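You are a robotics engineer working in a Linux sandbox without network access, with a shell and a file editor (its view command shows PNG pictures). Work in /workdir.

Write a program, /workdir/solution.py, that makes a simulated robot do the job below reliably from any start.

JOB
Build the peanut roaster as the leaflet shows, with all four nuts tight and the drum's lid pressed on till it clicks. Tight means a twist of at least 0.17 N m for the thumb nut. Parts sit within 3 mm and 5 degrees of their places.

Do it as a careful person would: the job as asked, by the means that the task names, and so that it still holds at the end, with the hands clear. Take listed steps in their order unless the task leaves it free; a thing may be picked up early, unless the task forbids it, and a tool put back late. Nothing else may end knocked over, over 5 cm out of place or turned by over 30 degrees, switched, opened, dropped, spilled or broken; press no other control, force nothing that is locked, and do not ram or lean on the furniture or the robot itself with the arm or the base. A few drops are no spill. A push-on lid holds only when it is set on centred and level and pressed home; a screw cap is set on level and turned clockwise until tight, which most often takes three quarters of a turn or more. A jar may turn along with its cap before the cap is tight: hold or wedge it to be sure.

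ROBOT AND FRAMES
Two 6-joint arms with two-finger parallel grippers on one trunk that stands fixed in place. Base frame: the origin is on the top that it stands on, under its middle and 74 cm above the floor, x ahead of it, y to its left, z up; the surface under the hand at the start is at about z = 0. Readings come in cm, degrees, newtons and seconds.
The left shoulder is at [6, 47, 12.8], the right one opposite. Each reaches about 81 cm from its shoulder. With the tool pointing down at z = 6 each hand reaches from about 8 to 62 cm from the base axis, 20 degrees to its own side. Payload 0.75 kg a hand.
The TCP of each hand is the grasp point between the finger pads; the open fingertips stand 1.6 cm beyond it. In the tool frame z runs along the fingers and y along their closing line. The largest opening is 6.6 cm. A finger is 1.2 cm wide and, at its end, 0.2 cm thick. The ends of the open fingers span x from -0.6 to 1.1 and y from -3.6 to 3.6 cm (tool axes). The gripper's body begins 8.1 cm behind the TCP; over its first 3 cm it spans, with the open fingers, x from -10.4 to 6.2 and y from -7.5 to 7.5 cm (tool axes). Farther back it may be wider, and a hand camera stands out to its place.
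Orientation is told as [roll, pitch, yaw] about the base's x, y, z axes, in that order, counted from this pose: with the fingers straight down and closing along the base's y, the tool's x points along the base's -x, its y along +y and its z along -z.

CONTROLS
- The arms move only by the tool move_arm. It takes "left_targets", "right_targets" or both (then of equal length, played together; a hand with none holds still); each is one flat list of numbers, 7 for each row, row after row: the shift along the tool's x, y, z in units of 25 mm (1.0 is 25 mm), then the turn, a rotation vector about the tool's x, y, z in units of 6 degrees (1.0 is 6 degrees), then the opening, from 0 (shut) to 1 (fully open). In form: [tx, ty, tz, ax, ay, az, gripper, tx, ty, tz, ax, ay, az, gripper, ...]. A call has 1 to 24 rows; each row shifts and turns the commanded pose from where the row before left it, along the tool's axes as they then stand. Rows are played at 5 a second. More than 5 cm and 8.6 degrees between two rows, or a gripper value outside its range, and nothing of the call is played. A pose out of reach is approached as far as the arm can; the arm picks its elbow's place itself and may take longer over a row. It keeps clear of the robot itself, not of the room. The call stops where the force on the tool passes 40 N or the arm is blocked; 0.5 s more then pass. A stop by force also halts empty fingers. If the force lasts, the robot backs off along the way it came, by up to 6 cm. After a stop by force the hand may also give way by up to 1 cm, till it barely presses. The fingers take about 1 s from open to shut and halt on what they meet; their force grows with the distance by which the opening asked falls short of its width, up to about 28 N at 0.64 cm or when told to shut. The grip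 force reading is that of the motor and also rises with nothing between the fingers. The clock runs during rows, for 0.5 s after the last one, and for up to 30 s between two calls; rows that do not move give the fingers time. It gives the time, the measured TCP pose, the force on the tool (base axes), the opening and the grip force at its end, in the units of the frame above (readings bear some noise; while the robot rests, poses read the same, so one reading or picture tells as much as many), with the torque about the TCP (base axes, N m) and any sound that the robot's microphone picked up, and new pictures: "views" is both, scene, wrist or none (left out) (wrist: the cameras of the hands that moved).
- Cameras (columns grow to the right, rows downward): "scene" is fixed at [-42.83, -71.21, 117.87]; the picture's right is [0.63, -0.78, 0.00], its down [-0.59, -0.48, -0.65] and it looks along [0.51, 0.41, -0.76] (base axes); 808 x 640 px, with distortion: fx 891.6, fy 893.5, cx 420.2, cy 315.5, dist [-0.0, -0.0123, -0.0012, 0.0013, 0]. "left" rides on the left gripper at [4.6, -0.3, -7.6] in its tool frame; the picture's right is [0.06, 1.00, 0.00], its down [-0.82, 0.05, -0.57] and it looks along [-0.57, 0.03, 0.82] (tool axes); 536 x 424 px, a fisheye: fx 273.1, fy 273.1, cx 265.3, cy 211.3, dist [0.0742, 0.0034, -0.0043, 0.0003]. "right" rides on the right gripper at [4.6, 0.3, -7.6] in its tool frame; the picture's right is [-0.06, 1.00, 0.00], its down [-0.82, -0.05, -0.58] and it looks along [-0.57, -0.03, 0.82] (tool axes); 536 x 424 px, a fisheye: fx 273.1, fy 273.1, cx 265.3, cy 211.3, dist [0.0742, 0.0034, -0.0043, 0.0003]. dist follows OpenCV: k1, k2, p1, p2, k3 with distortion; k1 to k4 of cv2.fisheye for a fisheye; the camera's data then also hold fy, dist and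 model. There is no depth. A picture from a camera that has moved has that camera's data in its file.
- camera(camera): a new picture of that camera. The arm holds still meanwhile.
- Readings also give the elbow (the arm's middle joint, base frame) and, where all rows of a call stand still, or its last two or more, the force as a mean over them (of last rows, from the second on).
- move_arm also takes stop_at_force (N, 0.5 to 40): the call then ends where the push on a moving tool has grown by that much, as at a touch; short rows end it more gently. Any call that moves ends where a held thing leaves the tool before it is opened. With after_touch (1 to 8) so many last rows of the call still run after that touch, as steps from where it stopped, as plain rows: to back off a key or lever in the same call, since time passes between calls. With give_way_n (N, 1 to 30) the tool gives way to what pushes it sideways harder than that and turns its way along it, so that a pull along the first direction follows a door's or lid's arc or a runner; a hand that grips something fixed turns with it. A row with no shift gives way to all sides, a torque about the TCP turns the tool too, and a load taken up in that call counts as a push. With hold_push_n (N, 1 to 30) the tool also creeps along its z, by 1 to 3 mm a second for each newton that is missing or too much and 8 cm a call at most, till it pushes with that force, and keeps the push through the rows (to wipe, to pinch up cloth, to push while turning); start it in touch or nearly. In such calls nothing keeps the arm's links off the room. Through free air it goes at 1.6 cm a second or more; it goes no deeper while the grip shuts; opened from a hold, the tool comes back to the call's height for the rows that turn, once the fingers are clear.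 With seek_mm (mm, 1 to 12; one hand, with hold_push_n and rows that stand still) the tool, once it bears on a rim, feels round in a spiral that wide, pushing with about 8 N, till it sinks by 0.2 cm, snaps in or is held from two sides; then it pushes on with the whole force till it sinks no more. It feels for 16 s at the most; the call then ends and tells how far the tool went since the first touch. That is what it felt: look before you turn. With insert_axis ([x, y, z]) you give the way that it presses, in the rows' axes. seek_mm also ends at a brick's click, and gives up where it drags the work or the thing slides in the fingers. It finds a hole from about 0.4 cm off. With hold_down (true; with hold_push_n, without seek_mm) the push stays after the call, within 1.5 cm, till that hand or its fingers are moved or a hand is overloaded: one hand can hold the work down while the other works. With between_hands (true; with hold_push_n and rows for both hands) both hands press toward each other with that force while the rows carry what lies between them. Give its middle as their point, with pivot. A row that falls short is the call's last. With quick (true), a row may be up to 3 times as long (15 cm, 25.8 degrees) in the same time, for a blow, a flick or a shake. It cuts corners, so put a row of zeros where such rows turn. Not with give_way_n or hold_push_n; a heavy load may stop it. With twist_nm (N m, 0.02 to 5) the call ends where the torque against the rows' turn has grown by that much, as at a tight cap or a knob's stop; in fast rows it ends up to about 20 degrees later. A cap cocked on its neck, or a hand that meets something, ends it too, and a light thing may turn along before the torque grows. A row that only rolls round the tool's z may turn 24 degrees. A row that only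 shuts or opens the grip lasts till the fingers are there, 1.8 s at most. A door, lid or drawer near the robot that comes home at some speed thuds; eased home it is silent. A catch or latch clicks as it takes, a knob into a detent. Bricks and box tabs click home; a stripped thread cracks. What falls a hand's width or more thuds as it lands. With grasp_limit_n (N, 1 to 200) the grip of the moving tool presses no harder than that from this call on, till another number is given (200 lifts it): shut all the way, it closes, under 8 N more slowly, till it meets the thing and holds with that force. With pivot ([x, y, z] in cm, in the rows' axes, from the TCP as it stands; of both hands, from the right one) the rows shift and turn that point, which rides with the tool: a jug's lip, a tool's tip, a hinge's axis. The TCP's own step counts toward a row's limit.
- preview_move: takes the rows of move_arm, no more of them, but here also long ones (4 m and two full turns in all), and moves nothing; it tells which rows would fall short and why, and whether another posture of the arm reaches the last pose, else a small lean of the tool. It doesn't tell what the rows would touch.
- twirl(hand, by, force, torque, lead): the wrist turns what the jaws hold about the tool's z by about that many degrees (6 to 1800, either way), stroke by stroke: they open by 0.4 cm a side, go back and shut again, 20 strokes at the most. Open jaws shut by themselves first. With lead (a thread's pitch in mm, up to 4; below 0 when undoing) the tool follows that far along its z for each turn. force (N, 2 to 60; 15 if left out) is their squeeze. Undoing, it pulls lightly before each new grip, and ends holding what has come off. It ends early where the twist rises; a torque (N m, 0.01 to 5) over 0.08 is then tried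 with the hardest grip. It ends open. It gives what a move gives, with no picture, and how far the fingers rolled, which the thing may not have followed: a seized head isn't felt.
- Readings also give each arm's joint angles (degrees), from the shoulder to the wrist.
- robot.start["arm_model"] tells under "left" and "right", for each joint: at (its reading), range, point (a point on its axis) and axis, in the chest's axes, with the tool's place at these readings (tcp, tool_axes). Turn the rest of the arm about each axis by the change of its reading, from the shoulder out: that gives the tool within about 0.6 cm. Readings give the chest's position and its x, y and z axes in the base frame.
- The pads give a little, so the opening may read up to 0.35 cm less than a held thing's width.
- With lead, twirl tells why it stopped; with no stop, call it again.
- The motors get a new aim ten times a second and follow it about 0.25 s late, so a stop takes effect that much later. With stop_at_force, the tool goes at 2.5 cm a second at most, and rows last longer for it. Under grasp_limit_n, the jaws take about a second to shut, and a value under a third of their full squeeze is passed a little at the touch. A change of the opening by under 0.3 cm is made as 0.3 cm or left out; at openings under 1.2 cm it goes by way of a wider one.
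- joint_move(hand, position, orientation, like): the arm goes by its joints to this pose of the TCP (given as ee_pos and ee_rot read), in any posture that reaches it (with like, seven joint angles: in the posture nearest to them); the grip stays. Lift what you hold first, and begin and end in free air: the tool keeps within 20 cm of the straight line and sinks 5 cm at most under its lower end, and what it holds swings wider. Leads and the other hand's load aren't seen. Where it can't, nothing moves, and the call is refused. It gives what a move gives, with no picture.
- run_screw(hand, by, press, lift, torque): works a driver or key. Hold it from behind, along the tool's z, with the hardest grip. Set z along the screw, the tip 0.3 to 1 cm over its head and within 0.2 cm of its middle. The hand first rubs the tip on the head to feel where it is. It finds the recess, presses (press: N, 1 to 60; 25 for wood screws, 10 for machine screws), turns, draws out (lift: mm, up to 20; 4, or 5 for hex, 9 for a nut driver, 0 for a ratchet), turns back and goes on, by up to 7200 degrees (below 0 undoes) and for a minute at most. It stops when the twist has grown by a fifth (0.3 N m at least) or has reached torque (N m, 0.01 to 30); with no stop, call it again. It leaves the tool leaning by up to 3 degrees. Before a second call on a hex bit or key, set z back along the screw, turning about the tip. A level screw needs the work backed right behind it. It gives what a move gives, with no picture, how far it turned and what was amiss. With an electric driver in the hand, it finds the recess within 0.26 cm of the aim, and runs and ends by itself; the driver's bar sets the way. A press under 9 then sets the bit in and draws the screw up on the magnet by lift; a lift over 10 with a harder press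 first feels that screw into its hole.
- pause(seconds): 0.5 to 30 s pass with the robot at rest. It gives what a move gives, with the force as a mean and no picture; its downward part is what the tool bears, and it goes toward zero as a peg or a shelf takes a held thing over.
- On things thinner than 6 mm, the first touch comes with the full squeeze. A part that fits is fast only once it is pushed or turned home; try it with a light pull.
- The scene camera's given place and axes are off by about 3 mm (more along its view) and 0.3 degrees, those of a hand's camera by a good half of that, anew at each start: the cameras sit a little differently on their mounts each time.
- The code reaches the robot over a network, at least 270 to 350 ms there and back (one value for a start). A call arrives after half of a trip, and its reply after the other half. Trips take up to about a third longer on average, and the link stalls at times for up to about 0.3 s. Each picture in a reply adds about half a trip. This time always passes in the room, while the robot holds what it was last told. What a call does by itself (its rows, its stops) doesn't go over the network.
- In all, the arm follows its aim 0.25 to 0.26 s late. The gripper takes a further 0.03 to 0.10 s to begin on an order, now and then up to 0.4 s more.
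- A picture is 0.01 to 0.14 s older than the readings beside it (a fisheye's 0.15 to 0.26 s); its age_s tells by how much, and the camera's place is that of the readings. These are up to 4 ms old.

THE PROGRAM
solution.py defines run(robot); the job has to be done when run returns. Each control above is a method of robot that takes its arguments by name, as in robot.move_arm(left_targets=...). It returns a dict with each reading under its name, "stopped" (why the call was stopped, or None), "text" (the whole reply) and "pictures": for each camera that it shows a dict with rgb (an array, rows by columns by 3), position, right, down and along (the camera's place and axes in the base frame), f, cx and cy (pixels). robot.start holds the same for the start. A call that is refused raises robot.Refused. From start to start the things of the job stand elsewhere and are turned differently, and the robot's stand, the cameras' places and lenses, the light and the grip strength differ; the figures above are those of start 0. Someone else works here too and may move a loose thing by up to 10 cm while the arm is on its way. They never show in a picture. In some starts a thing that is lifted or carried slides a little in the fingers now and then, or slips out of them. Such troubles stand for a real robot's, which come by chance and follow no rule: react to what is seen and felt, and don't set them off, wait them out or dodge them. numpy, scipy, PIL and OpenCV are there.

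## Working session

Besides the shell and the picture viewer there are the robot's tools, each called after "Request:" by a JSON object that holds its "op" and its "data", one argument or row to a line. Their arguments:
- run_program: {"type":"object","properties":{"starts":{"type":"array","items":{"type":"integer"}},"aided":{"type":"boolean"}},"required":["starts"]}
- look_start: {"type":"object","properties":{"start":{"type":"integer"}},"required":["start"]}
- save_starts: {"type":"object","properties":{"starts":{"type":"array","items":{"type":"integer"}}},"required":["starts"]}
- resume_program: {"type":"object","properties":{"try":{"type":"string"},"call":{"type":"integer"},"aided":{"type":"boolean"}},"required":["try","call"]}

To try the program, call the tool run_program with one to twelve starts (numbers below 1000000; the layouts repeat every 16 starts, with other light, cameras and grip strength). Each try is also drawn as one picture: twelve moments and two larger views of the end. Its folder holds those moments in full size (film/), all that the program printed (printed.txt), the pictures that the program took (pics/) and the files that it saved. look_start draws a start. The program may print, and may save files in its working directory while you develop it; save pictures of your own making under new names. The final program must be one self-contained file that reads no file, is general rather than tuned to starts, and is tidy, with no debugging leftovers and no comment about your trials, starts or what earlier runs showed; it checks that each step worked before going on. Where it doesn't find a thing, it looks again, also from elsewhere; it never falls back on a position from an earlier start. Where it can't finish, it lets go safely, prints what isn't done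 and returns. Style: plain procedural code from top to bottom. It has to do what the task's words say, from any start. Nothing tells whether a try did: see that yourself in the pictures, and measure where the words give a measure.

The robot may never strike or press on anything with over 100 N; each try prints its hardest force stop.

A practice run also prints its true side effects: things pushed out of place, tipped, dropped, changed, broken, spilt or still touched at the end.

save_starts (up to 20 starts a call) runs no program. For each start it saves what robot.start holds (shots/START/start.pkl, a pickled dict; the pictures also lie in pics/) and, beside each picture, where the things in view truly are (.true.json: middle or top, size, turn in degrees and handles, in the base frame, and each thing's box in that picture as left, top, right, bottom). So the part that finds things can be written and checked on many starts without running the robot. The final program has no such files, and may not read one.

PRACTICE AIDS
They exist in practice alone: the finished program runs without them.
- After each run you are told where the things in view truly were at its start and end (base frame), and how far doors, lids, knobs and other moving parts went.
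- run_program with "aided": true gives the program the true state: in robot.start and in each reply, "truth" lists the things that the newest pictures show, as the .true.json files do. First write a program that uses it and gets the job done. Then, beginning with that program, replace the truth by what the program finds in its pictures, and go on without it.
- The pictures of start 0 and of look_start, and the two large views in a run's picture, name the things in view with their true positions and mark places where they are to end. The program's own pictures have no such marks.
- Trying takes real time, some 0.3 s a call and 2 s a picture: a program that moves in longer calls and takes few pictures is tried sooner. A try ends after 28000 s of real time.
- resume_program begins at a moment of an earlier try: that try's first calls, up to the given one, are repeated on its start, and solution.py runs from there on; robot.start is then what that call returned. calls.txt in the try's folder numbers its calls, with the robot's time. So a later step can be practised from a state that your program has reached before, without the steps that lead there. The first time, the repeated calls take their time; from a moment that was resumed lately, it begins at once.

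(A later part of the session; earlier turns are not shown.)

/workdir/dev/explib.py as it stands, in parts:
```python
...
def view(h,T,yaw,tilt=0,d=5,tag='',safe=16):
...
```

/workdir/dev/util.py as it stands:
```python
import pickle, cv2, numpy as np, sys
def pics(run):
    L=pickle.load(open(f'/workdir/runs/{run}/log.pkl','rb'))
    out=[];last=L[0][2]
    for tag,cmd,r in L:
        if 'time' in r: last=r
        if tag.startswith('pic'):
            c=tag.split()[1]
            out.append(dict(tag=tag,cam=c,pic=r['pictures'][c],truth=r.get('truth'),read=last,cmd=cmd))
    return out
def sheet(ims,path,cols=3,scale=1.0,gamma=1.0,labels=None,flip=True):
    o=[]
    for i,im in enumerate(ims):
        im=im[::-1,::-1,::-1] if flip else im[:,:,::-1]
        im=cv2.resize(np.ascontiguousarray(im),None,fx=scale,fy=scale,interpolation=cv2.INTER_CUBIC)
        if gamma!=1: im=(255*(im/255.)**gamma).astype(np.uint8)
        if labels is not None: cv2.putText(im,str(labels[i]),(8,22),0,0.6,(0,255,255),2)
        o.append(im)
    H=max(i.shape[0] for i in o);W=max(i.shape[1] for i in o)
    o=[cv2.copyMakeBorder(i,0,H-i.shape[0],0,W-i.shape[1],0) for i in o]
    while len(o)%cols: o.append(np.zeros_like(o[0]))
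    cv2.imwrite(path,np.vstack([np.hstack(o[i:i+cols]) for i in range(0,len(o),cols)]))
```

View /workdir/viz/a.png

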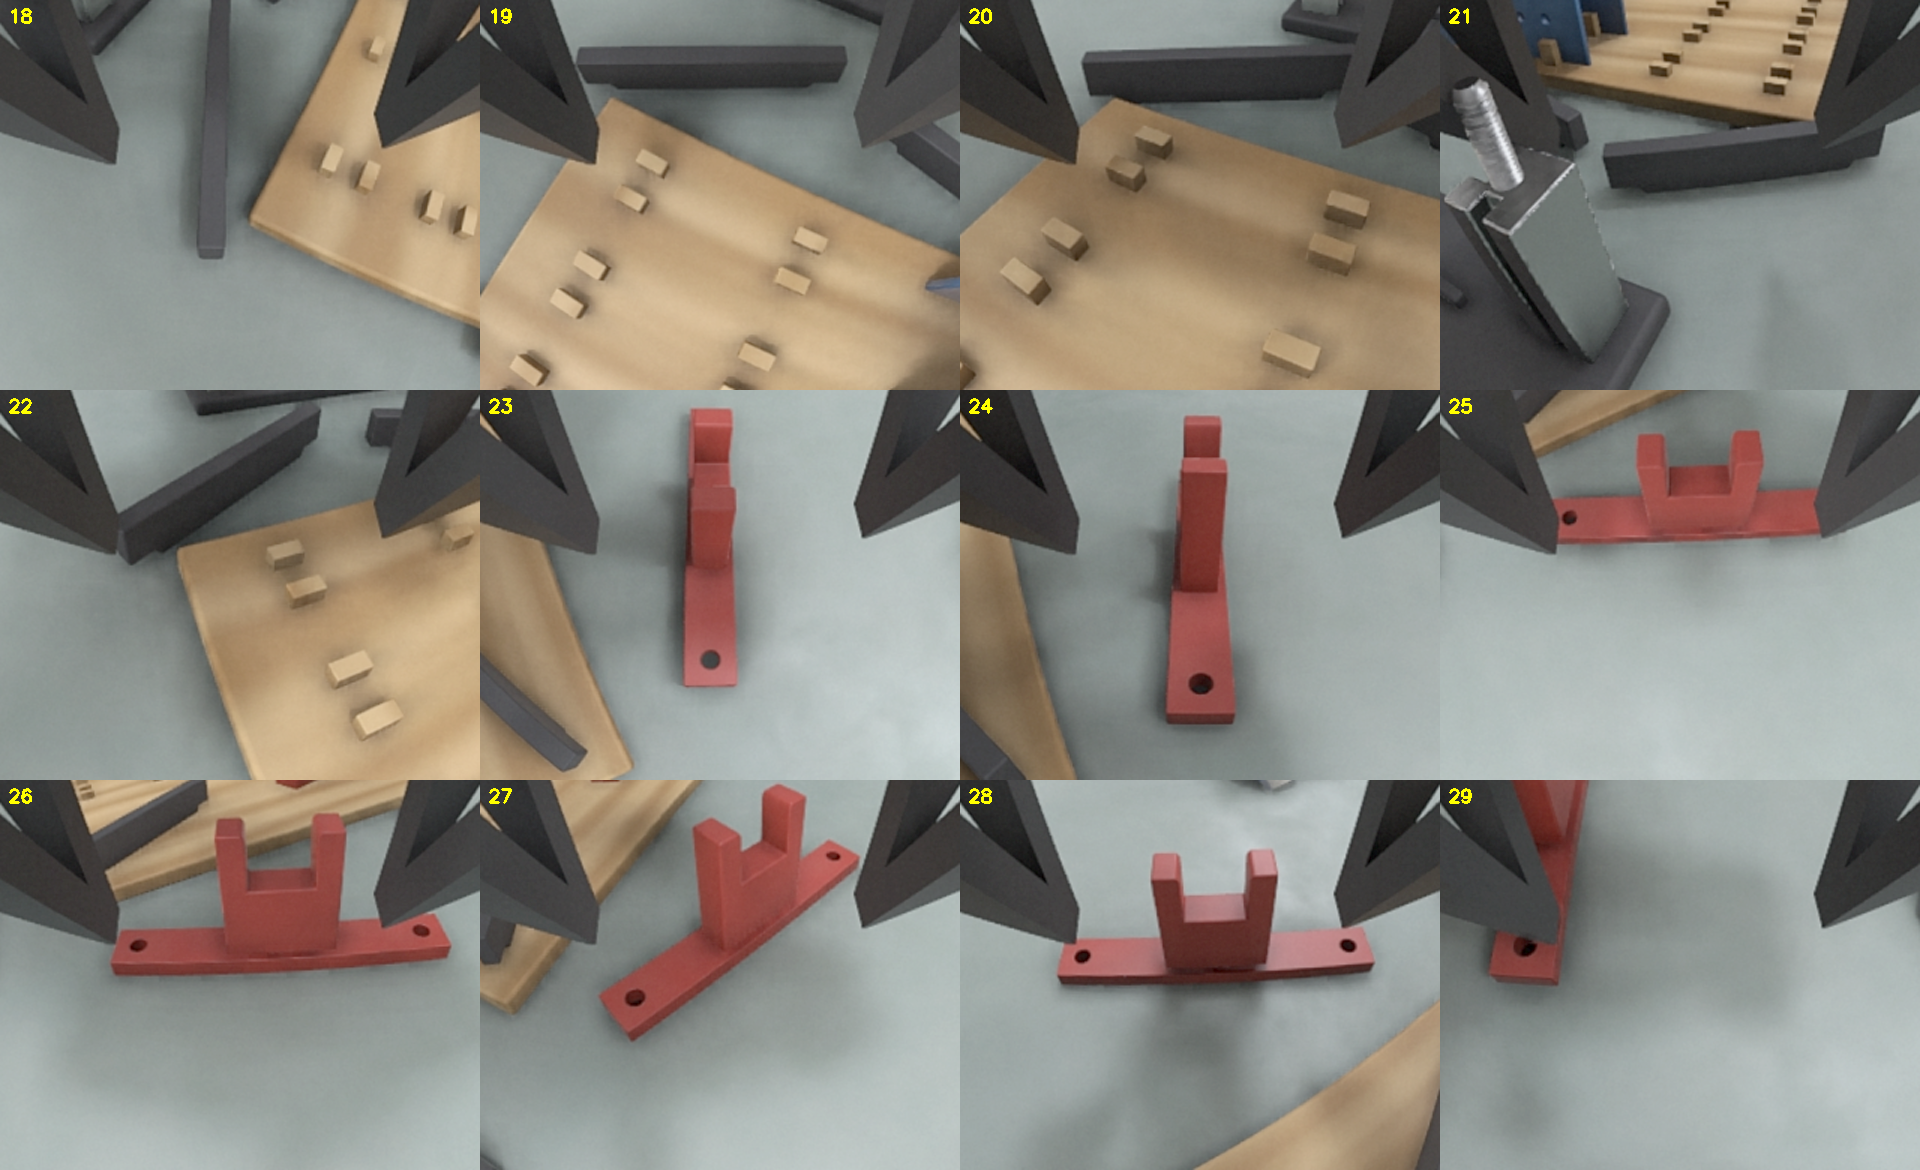

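View /workdir/viz/b.png

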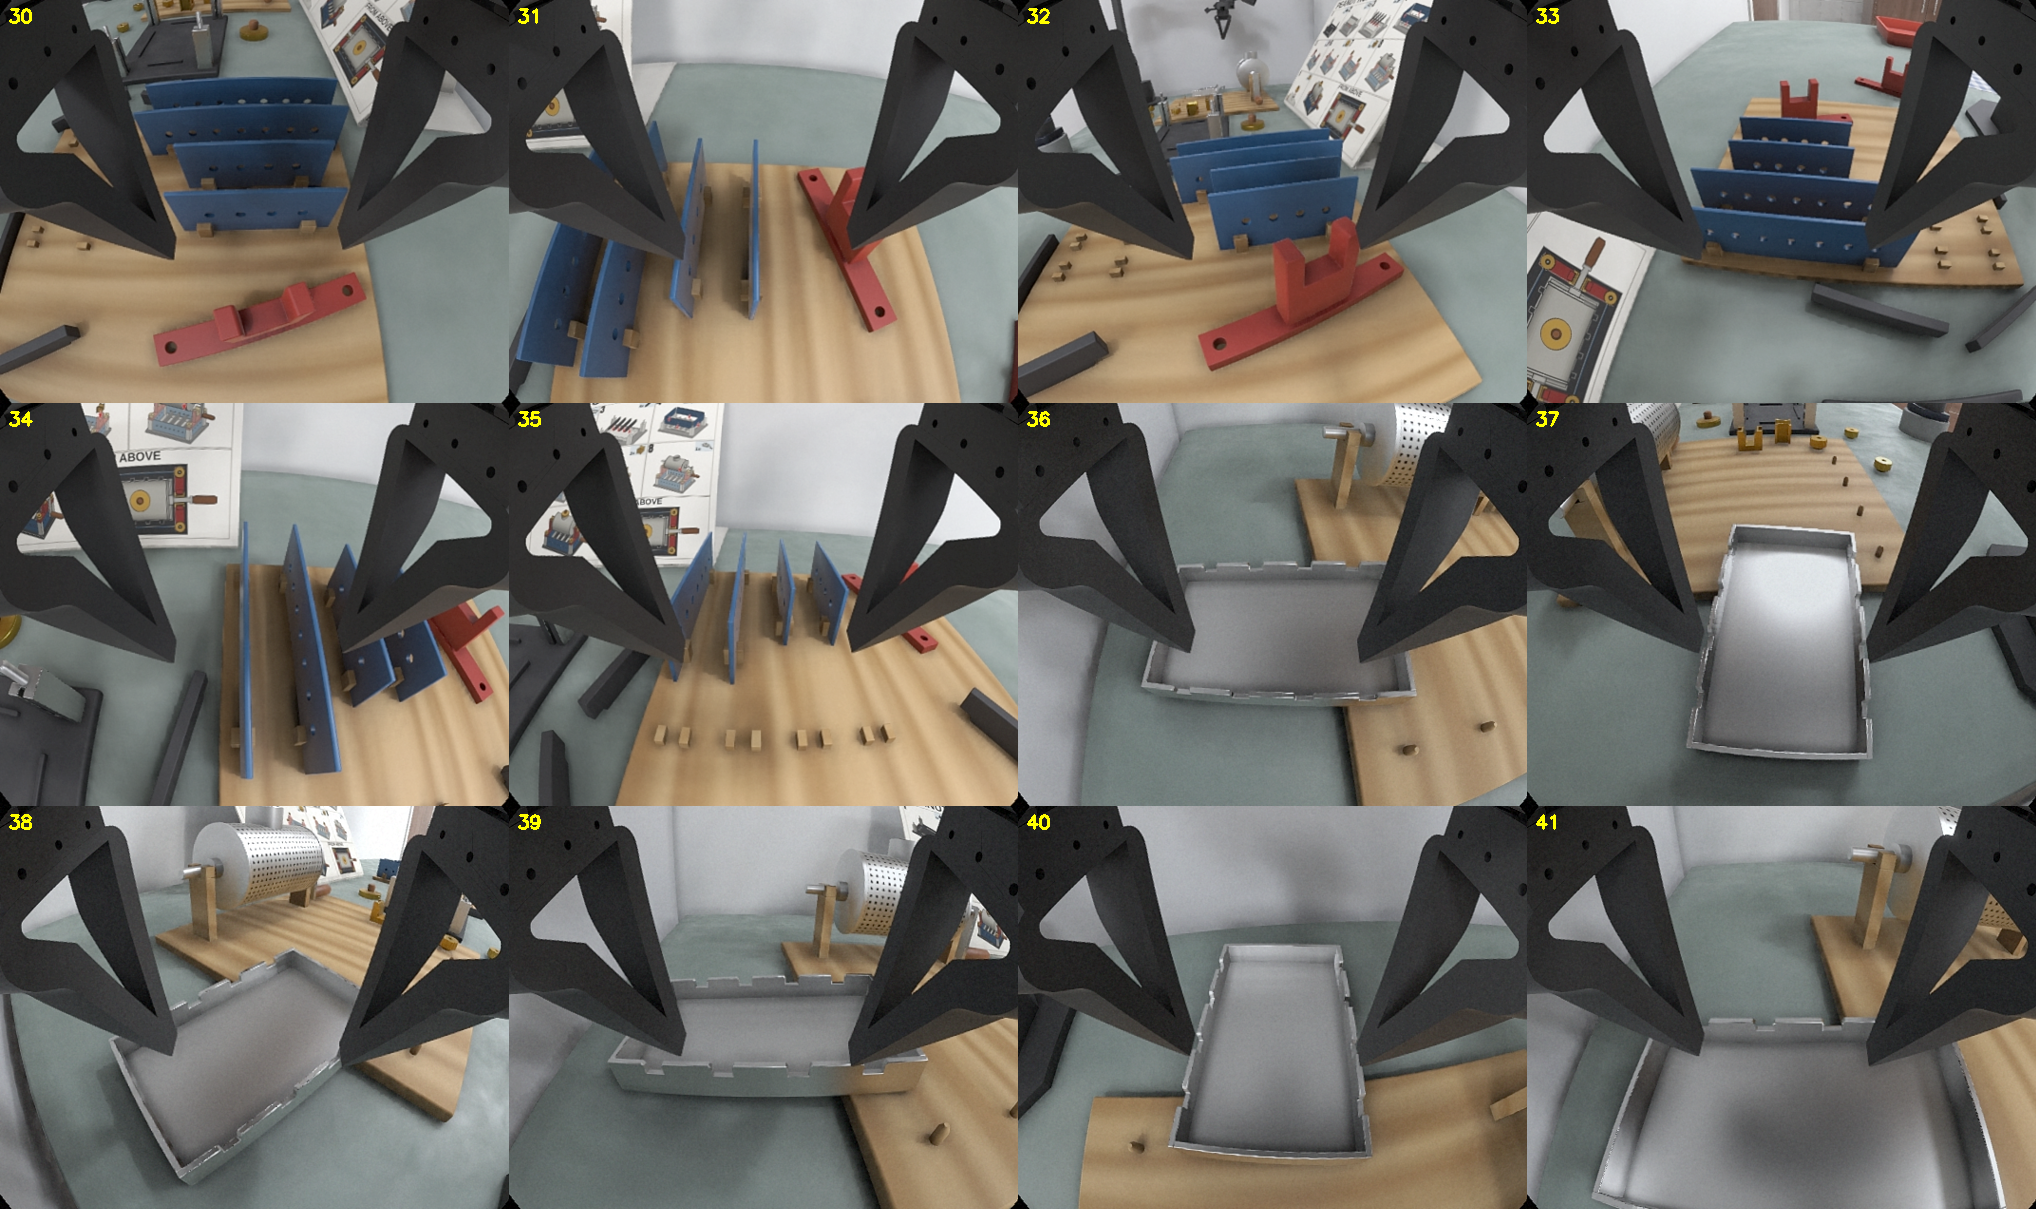

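```bash
cd /workdir; python3 -c "
import sys; sys.path.insert(0,'dev')
from util import *
P=pics('004_start0')
def crop(im): return im[100:270,165:385]
I=list(range(42,53))
sheet([crop(P[i]['pic']['rgb']) for i in I],'viz/a.png',4,2.2,0.7,I)
I=list(range(53,61))
sheet([P[i]['pic']['rgb'] for i in I],'viz/b.png',4,0.95,0.8,I)
"
```

```text
(no output)
```

View /workdir/viz/a.png

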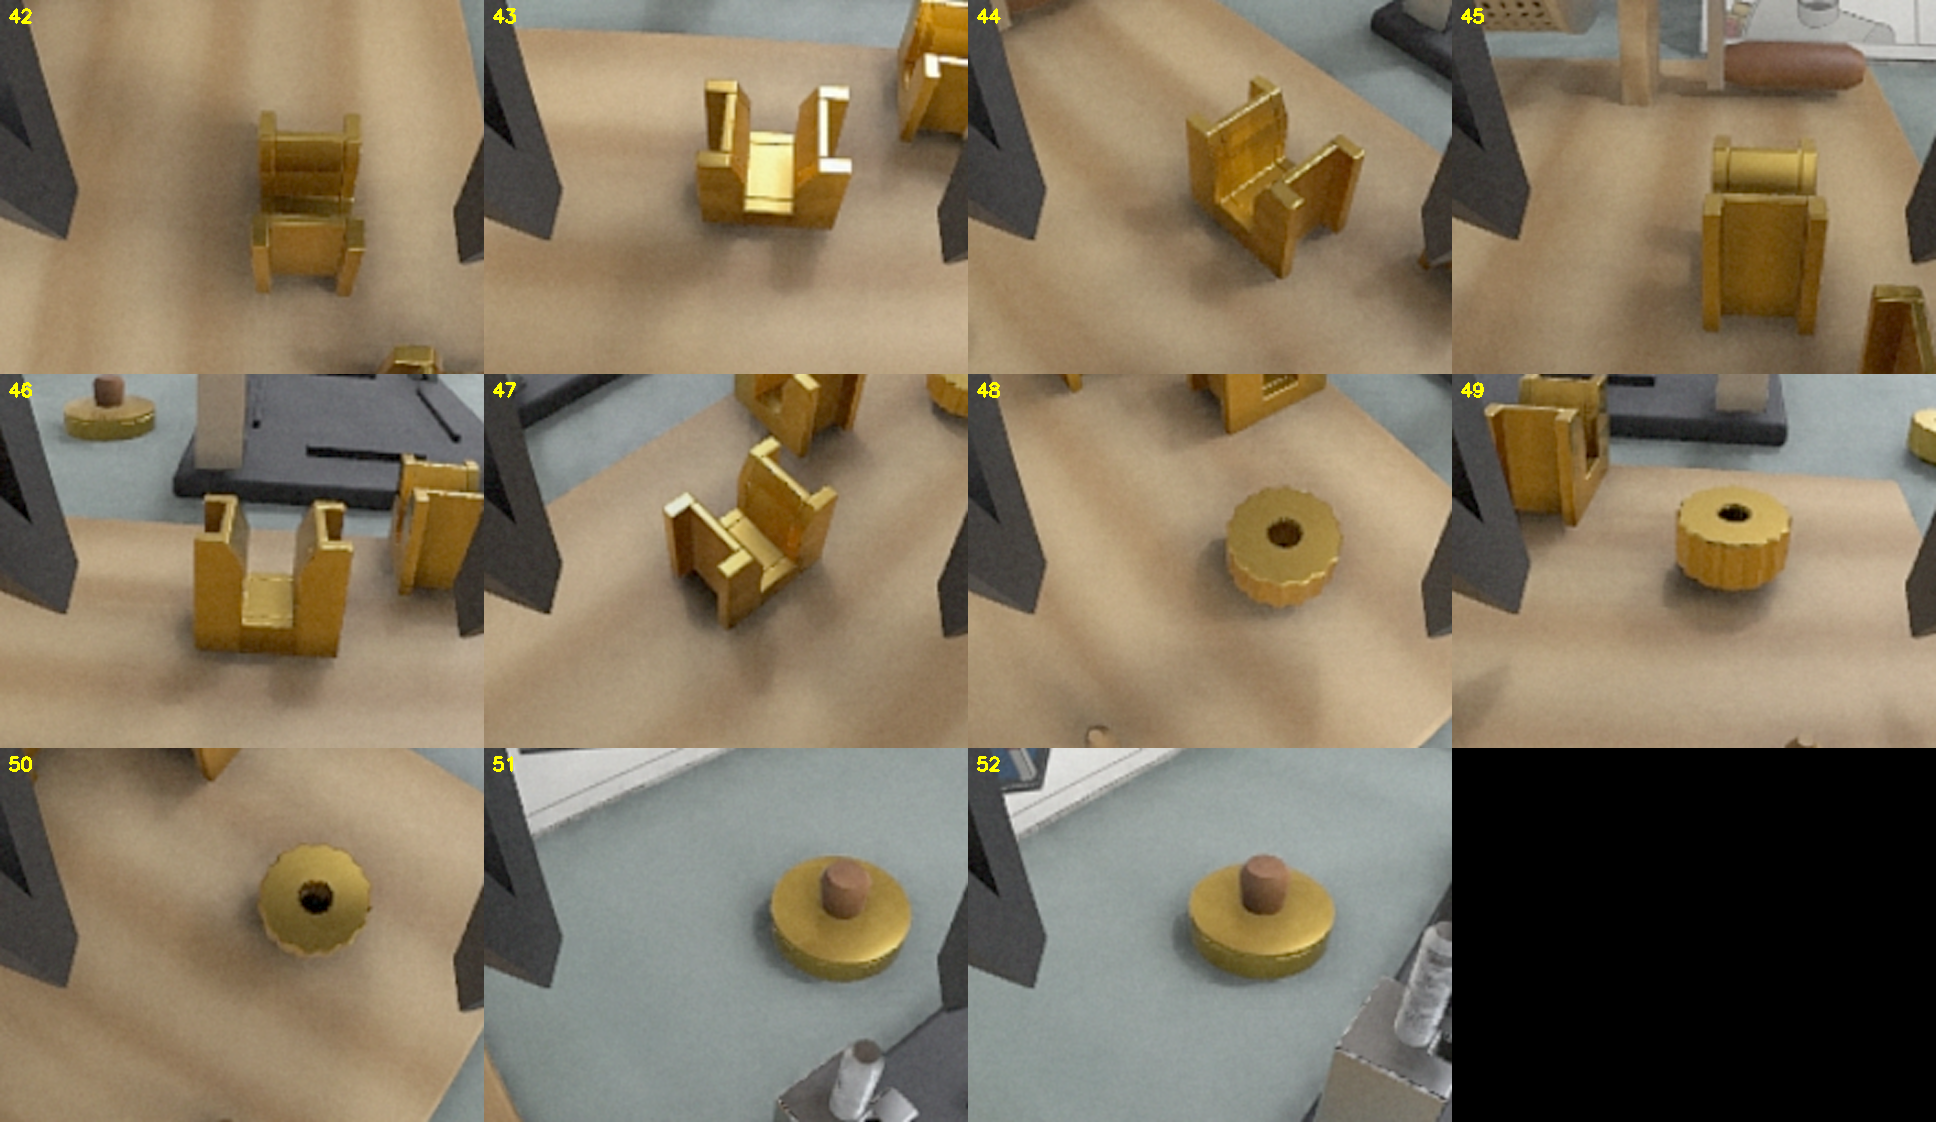

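View /workdir/viz/b.png

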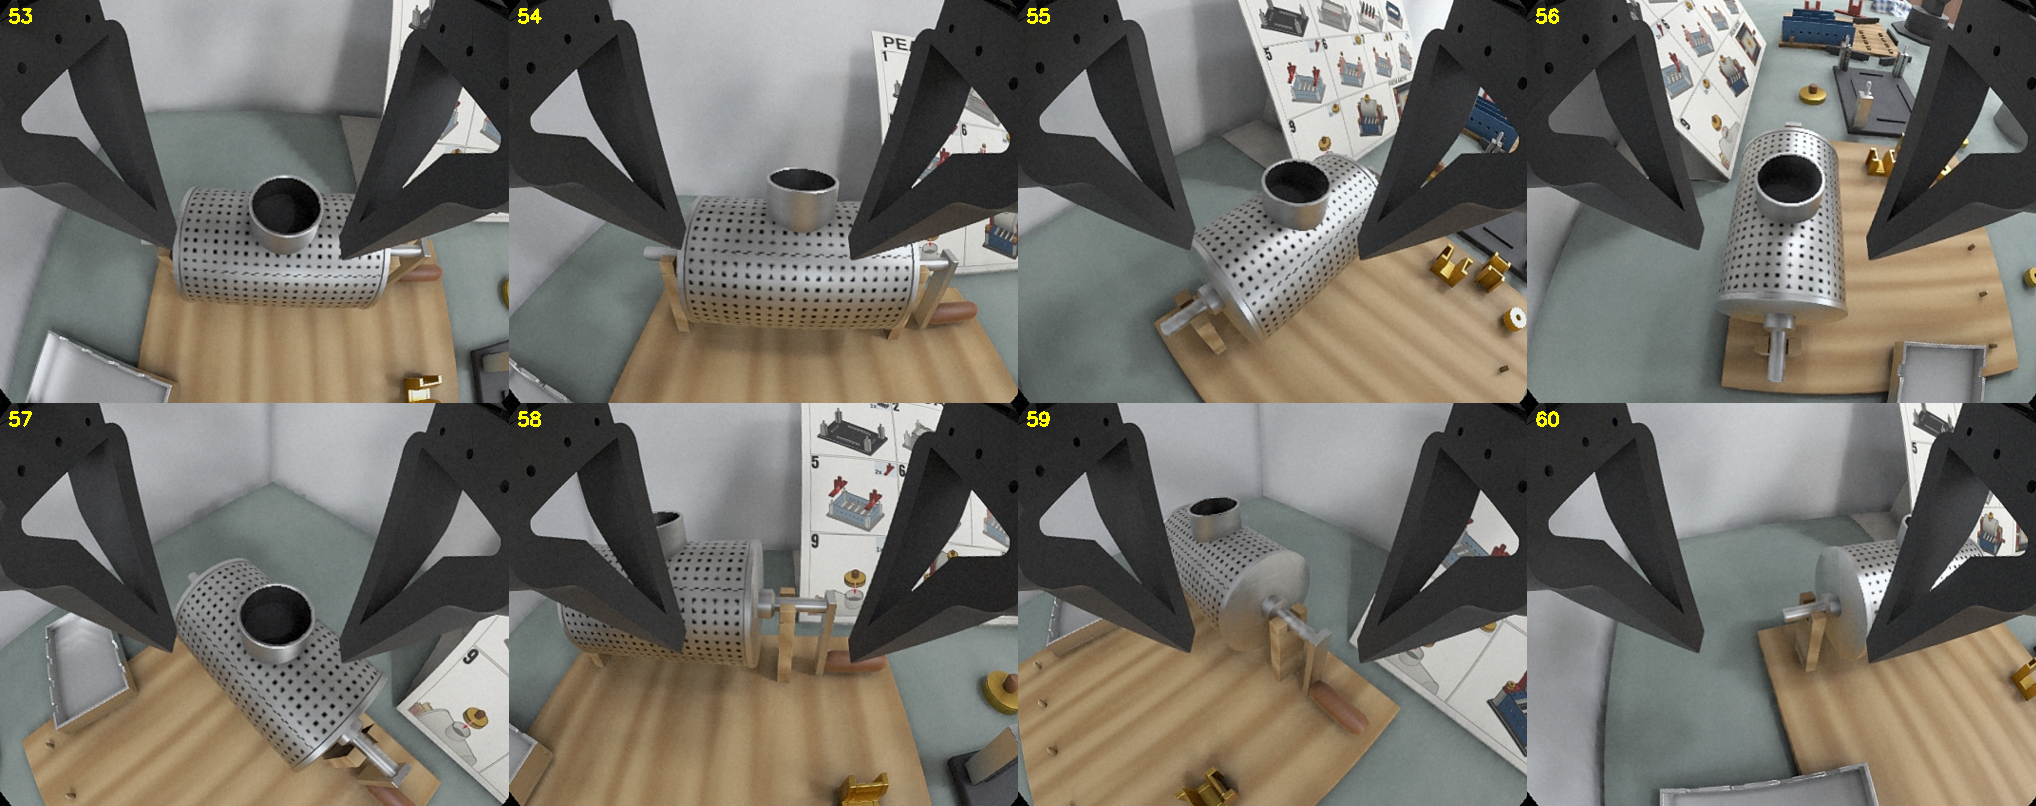

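```bash
cd /workdir; mkdir -p src; cat > src/a_geom.py <<'EOF'
import cv2
import numpy as np
from scipy.optimize import least_squares
from scipy.spatial import ConvexHull
from scipy.spatial.transform import Rotation

# ---------------------------------------------------------------- poses
# Lengths are in cm, angles in degrees, poses are 4 x 4 matrices.

UP = np.array([0.0, 0.0, 1.0])
inv = np.linalg.inv
norm = np.linalg.norm


def pose(place=(0, 0, 0), turn=None):
    result = np.eye(4)
    result[:3, 3] = place
    if turn is not None:
        result[:3, :3] = turn
    return result


def shift(x=0.0, y=0.0, z=0.0):
    return pose((x, y, z))


def spin(x=0.0, y=0.0, z=0.0):
    """The turn by a rotation vector."""
    return pose(turn=cv2.Rodrigues(np.radians([x, y, z]))[0])


def step_pose(step):
    """The pose for six numbers: a shift and a rotation vector."""
    return pose(step[:3], cv2.Rodrigues(np.radians(step[3:6]))[0])


def pose_step(frame):
    return np.r_[frame[:3, 3], Rotation.from_matrix(frame[:3, :3]).as_rotvec(degrees=True)]


def apply(frame, points):
    return np.asarray(points, float) @ frame[:3, :3].T + frame[:3, 3]


def unit(vectors):
    return vectors / np.maximum(norm(vectors, axis=-1, keepdims=True), 1e-9)


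def heading(vector):
    return np.degrees(np.arctan2(vector[1], vector[0]))


def angle_between(a, b):
    return np.degrees(np.arccos(np.clip(unit(a) @ unit(b), -1, 1)))


def wrap(angle, period=360.0):
    return (angle + period / 2) % period - period / 2


# ---------------------------------------------------------------- shapes
# A shape is a union of convex solids, with sample points along its edges.


def box(x0, x1, y0, y1, z0, z1):
    return np.array([[x, y, z] for x in (x0, x1) for y in (y0, y1) for z in (z0, z1)], float)


def circle(radius, at, axis=2, centre=(0, 0), sides=32):
    angles = np.arange(sides) * 2 * np.pi / sides
    flat = np.c_[centre[0] + radius * np.cos(angles), centre[1] + radius * np.sin(angles)]
    return np.insert(flat, axis, at, axis=1)


def lathe(profile, axis=2, centre=(0, 0), sides=32):
    """A round solid from (radius, place along the axis) pairs."""
    return np.vstack([circle(radius, at, axis, centre, sides) for radius, at in profile])


def extrude(outline, lo, hi, axis):
    flat = np.array(outline, float)
    return np.vstack([np.insert(flat, axis, at, axis=1) for at in (lo, hi)])


def mirrored(solids, axes):
    for axis in axes:
        solids = solids + [solid * np.where(np.arange(3) == axis, -1, 1) for solid in solids]
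    return solids


def depth_outside(shape, points):
    """How far each point lies outside the shape (below 0: inside)."""
    beyond = points @ shape["planes"][:, :3].T + shape["planes"][:, 3]
    return np.maximum.reduceat(beyond, shape["firsts"], axis=1).min(axis=1)


def make_shape(solids, marks=(), spacing=0.25):
    """marks are closed outlines drawn on a face, such as the rims of holes: (points, normal)."""
    planes, firsts, edges, offset = [], [], [], 0
    for points in solids:
        hull = ConvexHull(points)
        firsts.append(sum(map(len, planes)))
        planes.append(np.unique(np.round(hull.equations, 5) + 0.0, axis=0))
        for face, others in enumerate(hull.neighbors):
            for other in others[others > face]:
                one, two = hull.equations[face, :3], hull.equations[other, :3]
                if one @ two < 0.9995:
                    a, b = np.intersect1d(hull.simplices[face], hull.simplices[other])
                    edges.append((a + offset, b + offset, one, two, one @ two > 0.955))
        offset += len(points)
    for points, normal in marks:
        count = len(points)
        edges += [(offset + i, offset + (i + 1) % count, normal, normal, False) for i in range(count)]
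        offset += count
    corners = np.vstack(list(solids) + [points for points, _ in marks])
    rows = []
    for a, b, one, two, smooth in edges:
        length = norm(corners[b] - corners[a])
        count = max(1, int(round(length / spacing)))
        rows += [(a, b, (i + 0.5) / count, *one, *two, smooth, length / count) for i in range(count)]
    rows = np.array(rows, float)
    a, b = corners[rows[:, 0].astype(int)], corners[rows[:, 1].astype(int)]
    points, one, two = a + rows[:, 2:3] * (b - a), rows[:, 3:6], rows[:, 6:9]
    shape = {"planes": np.vstack(planes), "firsts": np.array(firsts), "corners": np.vstack(solids), "solids": solids}
    out = depth_outside(shape, points + 0.01 * (one + two)) > 0
    flush = np.zeros(len(points), bool)
    for face, other in ((one, two), (two, one)):
        onward = unit(other - face * np.sum(face * other, axis=1, keepdims=True))
        flush |= (depth_outside(shape, points + 0.02 * onward - 0.002 * face) < 0) & (norm(face - other, axis=1) > 0.3)
    keep = out & ~flush
    shape.update(points=points[keep], along=unit(b - a)[keep], one=one[keep], two=two[keep],
                 smooth=rows[keep, 9] > 0, length=rows[keep, 10], rows=rows[keep])
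    return shape


def hidden_by(shape, points, eye, margin):
    """Which points the shape, grown by margin, hides from the eye (all in the shape's frame)."""
    planes = shape["planes"].astype(np.float32)
    start = points.astype(np.float32) @ planes[:, :3].T + (planes[:, 3] - np.float32(margin))
    end = (planes[:, :3] @ eye + planes[:, 3] - margin).astype(np.float32)
    cross = start / np.where(np.abs(start - end) < 1e-6, np.float32(1e-6), start - end)
    enter = np.where(start > 0, np.where(end > 0, np.float32(2), cross), np.float32(0))
    leave = np.where((end > 0) & (start <= 0), cross, np.float32(1))
    firsts = shape["firsts"]
    return (np.maximum.reduceat(enter, firsts, axis=1) < np.minimum.reduceat(leave, firsts, axis=1)).any(axis=1)


def project(lens, points):
    """Pixels of points given in the camera's frame."""
    x, y, z = points[..., 0], points[..., 1], points[..., 2]
    k = lens["dist"]
    if lens["model"] == "fisheye":
        radius = np.maximum(np.hypot(x, y), 1e-9)
        theta = np.arctan2(radius, z)
        t2 = np.minimum(theta * theta, 2.0)
        scale = theta * (1 + t2 * (k[0] + t2 * (k[1] + t2 * (k[2] + t2 * k[3])))) / radius
        u, v = x * scale, y * scale
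    else:
        z = np.maximum(z, 1e-3)
        x, y = x / z, y / z
        r2 = np.minimum(x * x + y * y, 1.0)
        scale = 1 + r2 * (k[0] + r2 * (k[1] + r2 * k[4]))
        u = x * scale + 2 * k[2] * x * y + k[3] * (r2 + 2 * x * x)
        v = y * scale + k[2] * (r2 + 2 * y * y) + 2 * k[3] * x * y
    return np.stack([lens["f"] * u + lens["cx"], lens["fy"] * v + lens["cy"]], axis=-1)


def rays_of(lens, pixels):
    """Unit rays, in the camera's frame, through pixels."""
    matrix = np.array([[lens["f"], 0, lens["cx"]], [0, lens["fy"], lens["cy"]], [0, 0, 1]])
    undistort = cv2.fisheye.undistortPoints if lens["model"] == "fisheye" else cv2.undistortPoints
    flat = undistort(np.array(pixels, float).reshape(-1, 1, 2), matrix, np.array(lens["dist"], float)).reshape(-1, 2)
    return unit(np.c_[flat, np.ones(len(flat))])
EOF
cat > dev/meas.py <<'EOF'
import sys; sys.path.insert(0,'/workdir/dev')
exec(open('/workdir/src/a_geom.py').read())
from util import *
def cam_of(pic):
    R=np.c_[pic['right'],pic['down'],pic['along']];u,_,vt=np.linalg.svd(R)
    return pose(pic['position'],u@vt)
def tool_of(r,h): return pose(r[h+'_ee_pos'],Rotation.from_euler('xyz',r[h+'_ee_rot'],degrees=True).as_matrix()@np.diag([-1.,1,-1]))
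def prep(pic):
    im=np.sqrt(pic['rgb'].astype(np.float32)/255+0.02)
    return dict(lens=pic,im=cv2.GaussianBlur(im,(0,0),0.6),rgb=pic['rgb'])
def visible(shape,T,view,mask=None):
    eye=inv(T)[:3,3];v=eye-shape['points']
    f1=np.sum(shape['one']*v,1)>0;f2=np.sum(shape['two']*v,1)>0
    ok=np.where(shape['smooth'],f1!=f2,f1|f2)
    px=project(view['lens'],apply(T,shape['points']))
    H,W=view['im'].shape[:2]
    ok&=(px[:,0]>3)&(px[:,0]<W-4)&(px[:,1]>3)&(px[:,1]<H-4)
    idx=np.nonzero(ok)[0]
    idx=idx[~hidden_by(shape,shape['points'][idx],eye,-0.012)]
    if view.get('mask') is not None: idx=idx[~view['mask'][px[idx,1].astype(int),px[idx,0].astype(int)]]
    return idx
def normals(view,T,P,A):
    px=project(view['lens'],apply(T,P));t=unit(project(view['lens'],apply(T,P+0.01*A))-px)
    return px,np.c_[-t[:,1],t[:,0]],t
def search(view,px,n,t,R):
    s=np.arange(-R-1,R+1.01,0.5)
    prof=0
    for a in (-1,0,1):
        m=(px[:,None]+s[None,:,None]*n[:,None]+a*t[:,None]).astype(np.float32)
        prof=prof+cv2.remap(view['im'],m[...,0],m[...,1],cv2.INTER_CUBIC,borderMode=cv2.BORDER_REPLICATE)/3
    g=norm(prof[:,2:]-prof[:,:-2],axis=2);s=s[1:-1]
    pk=(g[:,1:-1]>g[:,:-2])&(g[:,1:-1]>=g[:,2:])
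    den=g[:,:-2]-2*g[:,1:-1]+g[:,2:]
    off=s[1:-1]+0.25*(g[:,:-2]-g[:,2:])/np.where(den<-1e-9,den,-1e-9)*pk
    return off,np.where(pk,g[:,1:-1],0)
def match(view,T,P,A,sig):
    px,n,t=normals(view,T,P,A)
    off,g=search(view,px,n,t,int(np.ceil(2.5*sig)))
    st=g**1.5/(g**1.5+0.06**1.5)*(g>0.01)
    sc=st*np.exp(-0.5*(off/sig)**2)
    j=sc.argmax(1);i=np.arange(len(j))
    return px+off[i,j][:,None]*n,n,sc[i,j]
def draw(view,items,scale=3,crop=None,gamma=0.6):
    im=(255*(view['rgb']/255.)**gamma).astype(np.uint8)
    im=cv2.resize(im,None,fx=scale,fy=scale,interpolation=cv2.INTER_CUBIC)
    allp=[]
    for shape,T,col in items:
        idx=visible(shape,T,view)
        px=project(view['lens'],apply(T,shape['points'][idx]));allp.append(px)
        for p in (px+0.5)*scale-0.5: cv2.circle(im,(int(round(p[0]*16)),int(round(p[1]*16))),12,col,-1,cv2.LINE_AA,4)
    if crop=='auto':
        a=np.vstack(allp);lo=np.maximum(a.min(0)-12,0);hi=a.max(0)+12;crop=(lo[0],lo[1],hi[0],hi[1])
    if crop is not None: im=im[int(crop[1]*scale):int(crop[3]*scale),int(crop[0]*scale):int(crop[2]*scale)]
    return im
def coarse(view,shape,T,R=40,rots=(0,),scales=(1,)):
    idx=visible(shape,T,view);P,A=shape['points'][idx],shape['along'][idx]
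    im=cv2.GaussianBlur(view['im'],(0,0),1.0)
    gx,gy=cv2.Sobel(im,-1,1,0)/4,cv2.Sobel(im,-1,0,1)/4
    maps=[]
    for k in range(8):
        c,s=np.cos(k*np.pi/8),np.sin(k*np.pi/8)
        d=norm(c*gx+s*gy,axis=2);o=norm(-s*gx+c*gy,axis=2)
        m=np.maximum(d-1.5*o,0);maps.append(cv2.GaussianBlur(m/(m+0.05),(0,0),1.5))
    maps=np.pad(np.array(maps),((0,0),(2*R,2*R),(2*R,2*R)))
    best=(-1,)
    c=apply(T,P).mean(0)
    for ro in rots:
        for sc in scales:
            T2=shift(*(c*sc))@spin(*(ro*T[:3,2]))@shift(*-c)@T
            px,n,t=normals(view,T2,P,A)
            k=np.round(np.arctan2(n[:,1],n[:,0])/np.pi*8).astype(int)%8
            px=np.clip(np.round(px).astype(int),-R,[535+R,423+R])
            S=sum(maps[kk,y+R:y+3*R+1,x+R:x+3*R+1]*w for kk,(x,y),w in zip(k,px,shape['length'][idx]))
            j=np.unravel_index(S.argmax(),S.shape)
            if S.max()>best[0]: best=(S.max(),T2,np.array([j[1]-R,j[0]-R]))
    _,T2,d=best
    c=apply(T2,P).mean(0);r=rays_of(view['lens'],[project(view['lens'],c)+d])[0]
    ax=np.cross(unit(c),r)
    return spin(*np.degrees(ax))@T2
def bundle(build,params,free,views,Ts,sigs=(4,3,2,1.5,1,1),spacing=0.25,prior=None,pw=1.0):
    params=dict(params);Ts=list(Ts);T0=list(Ts) if prior is None else prior
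    for sig in sigs:
        solids,marks=build(params);shape=make_shape(solids,marks,spacing)
        M=[]
        for v,T in zip(views,Ts):
            idx=visible(shape,T,v)
            q,n,w=match(v,T,shape['points'][idx],shape['along'][idx],sig)
            M.append((idx,q,n,np.sqrt(w*shape['length'][idx]/spacing)))
        rows=shape['rows'];ia,ib=rows[:,0].astype(int),rows[:,1].astype(int)
        def res(x):
            p=dict(params)
            for k,d in zip(free,x): p[k]=params[k]+d
            so,ma=build(p);C=np.vstack(list(so)+[m for m,_ in ma]);P=C[ia]+rows[:,2:3]*(C[ib]-C[ia])
            out=[x[:len(free)]*3]
            for j,(v,T,(idx,q,n,w)) in enumerate(zip(views,Ts,M)):
                d=x[len(free)+6*j:][:6];T2=T@step_pose(d)
                out.append(w*np.sum((project(v['lens'],apply(T2,P[idx]))-q)*n,1))
                out.append(pw*pose_step(inv(T0[j])@T2)*[0.3,0.3,0.3,0.1,0.1,0.1])
            return np.concatenate(out)
        x=np.zeros(len(free)+6*len(views))
        r0=res(x);J=np.array([(res(x+1e-3*e)-r0)/1e-3 for e in np.eye(len(x))]).T
        for it in range(5):
            r=r0+J@x;w=1/(1+(r/(0.5*sig))**2);x=np.linalg.solve((J.T*w)@J,-(J.T*w)@r0)
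        for k,d in zip(free,x): params[k]+=d
        Ts=[T@step_pose(x[len(free)+6*j:][:6]) for j,T in enumerate(Ts)]
    print('rms',np.sqrt(np.mean(np.minimum(r**2,1))).round(3),{k:round(float(params[k]),3) for k in free})
    return params,Ts,make_shape(*build(params),spacing)
EOF
python3 -c "
exec(open('dev/meas.py').read())
P=pics('004_start0')
for i in (0,4,5,36,50):
    p=P[i];h=p['cam'];M=inv(tool_of(p['read'],h))@cam_of(p['pic']);print(h,np.round(M[:3],3).tolist())
ims=[]
for i in (0,4):
    im=(255*(P[i]['pic']['rgb']/255.)**0.55).astype(np.uint8);im=cv2.resize(im,None,fx=1.8,fy=1.8,interpolation=cv2.INTER_CUBIC)
    for x in range(0,536,50): cv2.line(im,(int(x*1.8),0),(int(x*1.8),10),(255,0,0),1);cv2.putText(im,str(x),(int(x*1.8),22),0,0.4,(255,0,0))
    for y in range(0,424,50): cv2.line(im,(0,int(y*1.8)),(10,int(y*1.8)),(255,0,0),1);cv2.putText(im,str(y),(12,int(y*1.8)),0,0.4,(255,0,0))
    ims.append(im)
sheet(ims,'viz/a.png',2,flip=False)
c=[P[8]['pic']['rgb'][10:110,260:360],P[7]['pic']['rgb'][40:140,120:220],P[15]['pic']['rgb'][130:230,220:320],P[21]['pic']['rgb'][100:220,330:450],P[49]['pic']['rgb'][150:230,220:300],P[6]['pic']['rgb'][0:80,200:280]]
sheet(c,'viz/b.png',3,5,0.7)
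"
```

```text
right [[-0.058, -0.817, -0.574, 4.678], [0.998, -0.047, -0.035, 0.132], [0.002, -0.575, 0.818, -7.645]]
right [[-0.058, -0.817, -0.573, 4.673], [0.998, -0.048, -0.034, 0.128], [0.0, -0.574, 0.819, -7.645]]
right [[-0.059, -0.817, -0.573, 4.663], [0.998, -0.047, -0.035, 0.151], [0.002, -0.574, 0.819, -7.641]]
left [[0.061, -0.817, -0.574, 4.642], [0.998, 0.051, 0.033, -0.292], [0.002, -0.575, 0.818, -7.67]]
left [[0.06, -0.816, -0.575, 4.673], [0.998, 0.049, 0.033, -0.267], [0.001, -0.576, 0.818, -7.676]]
```

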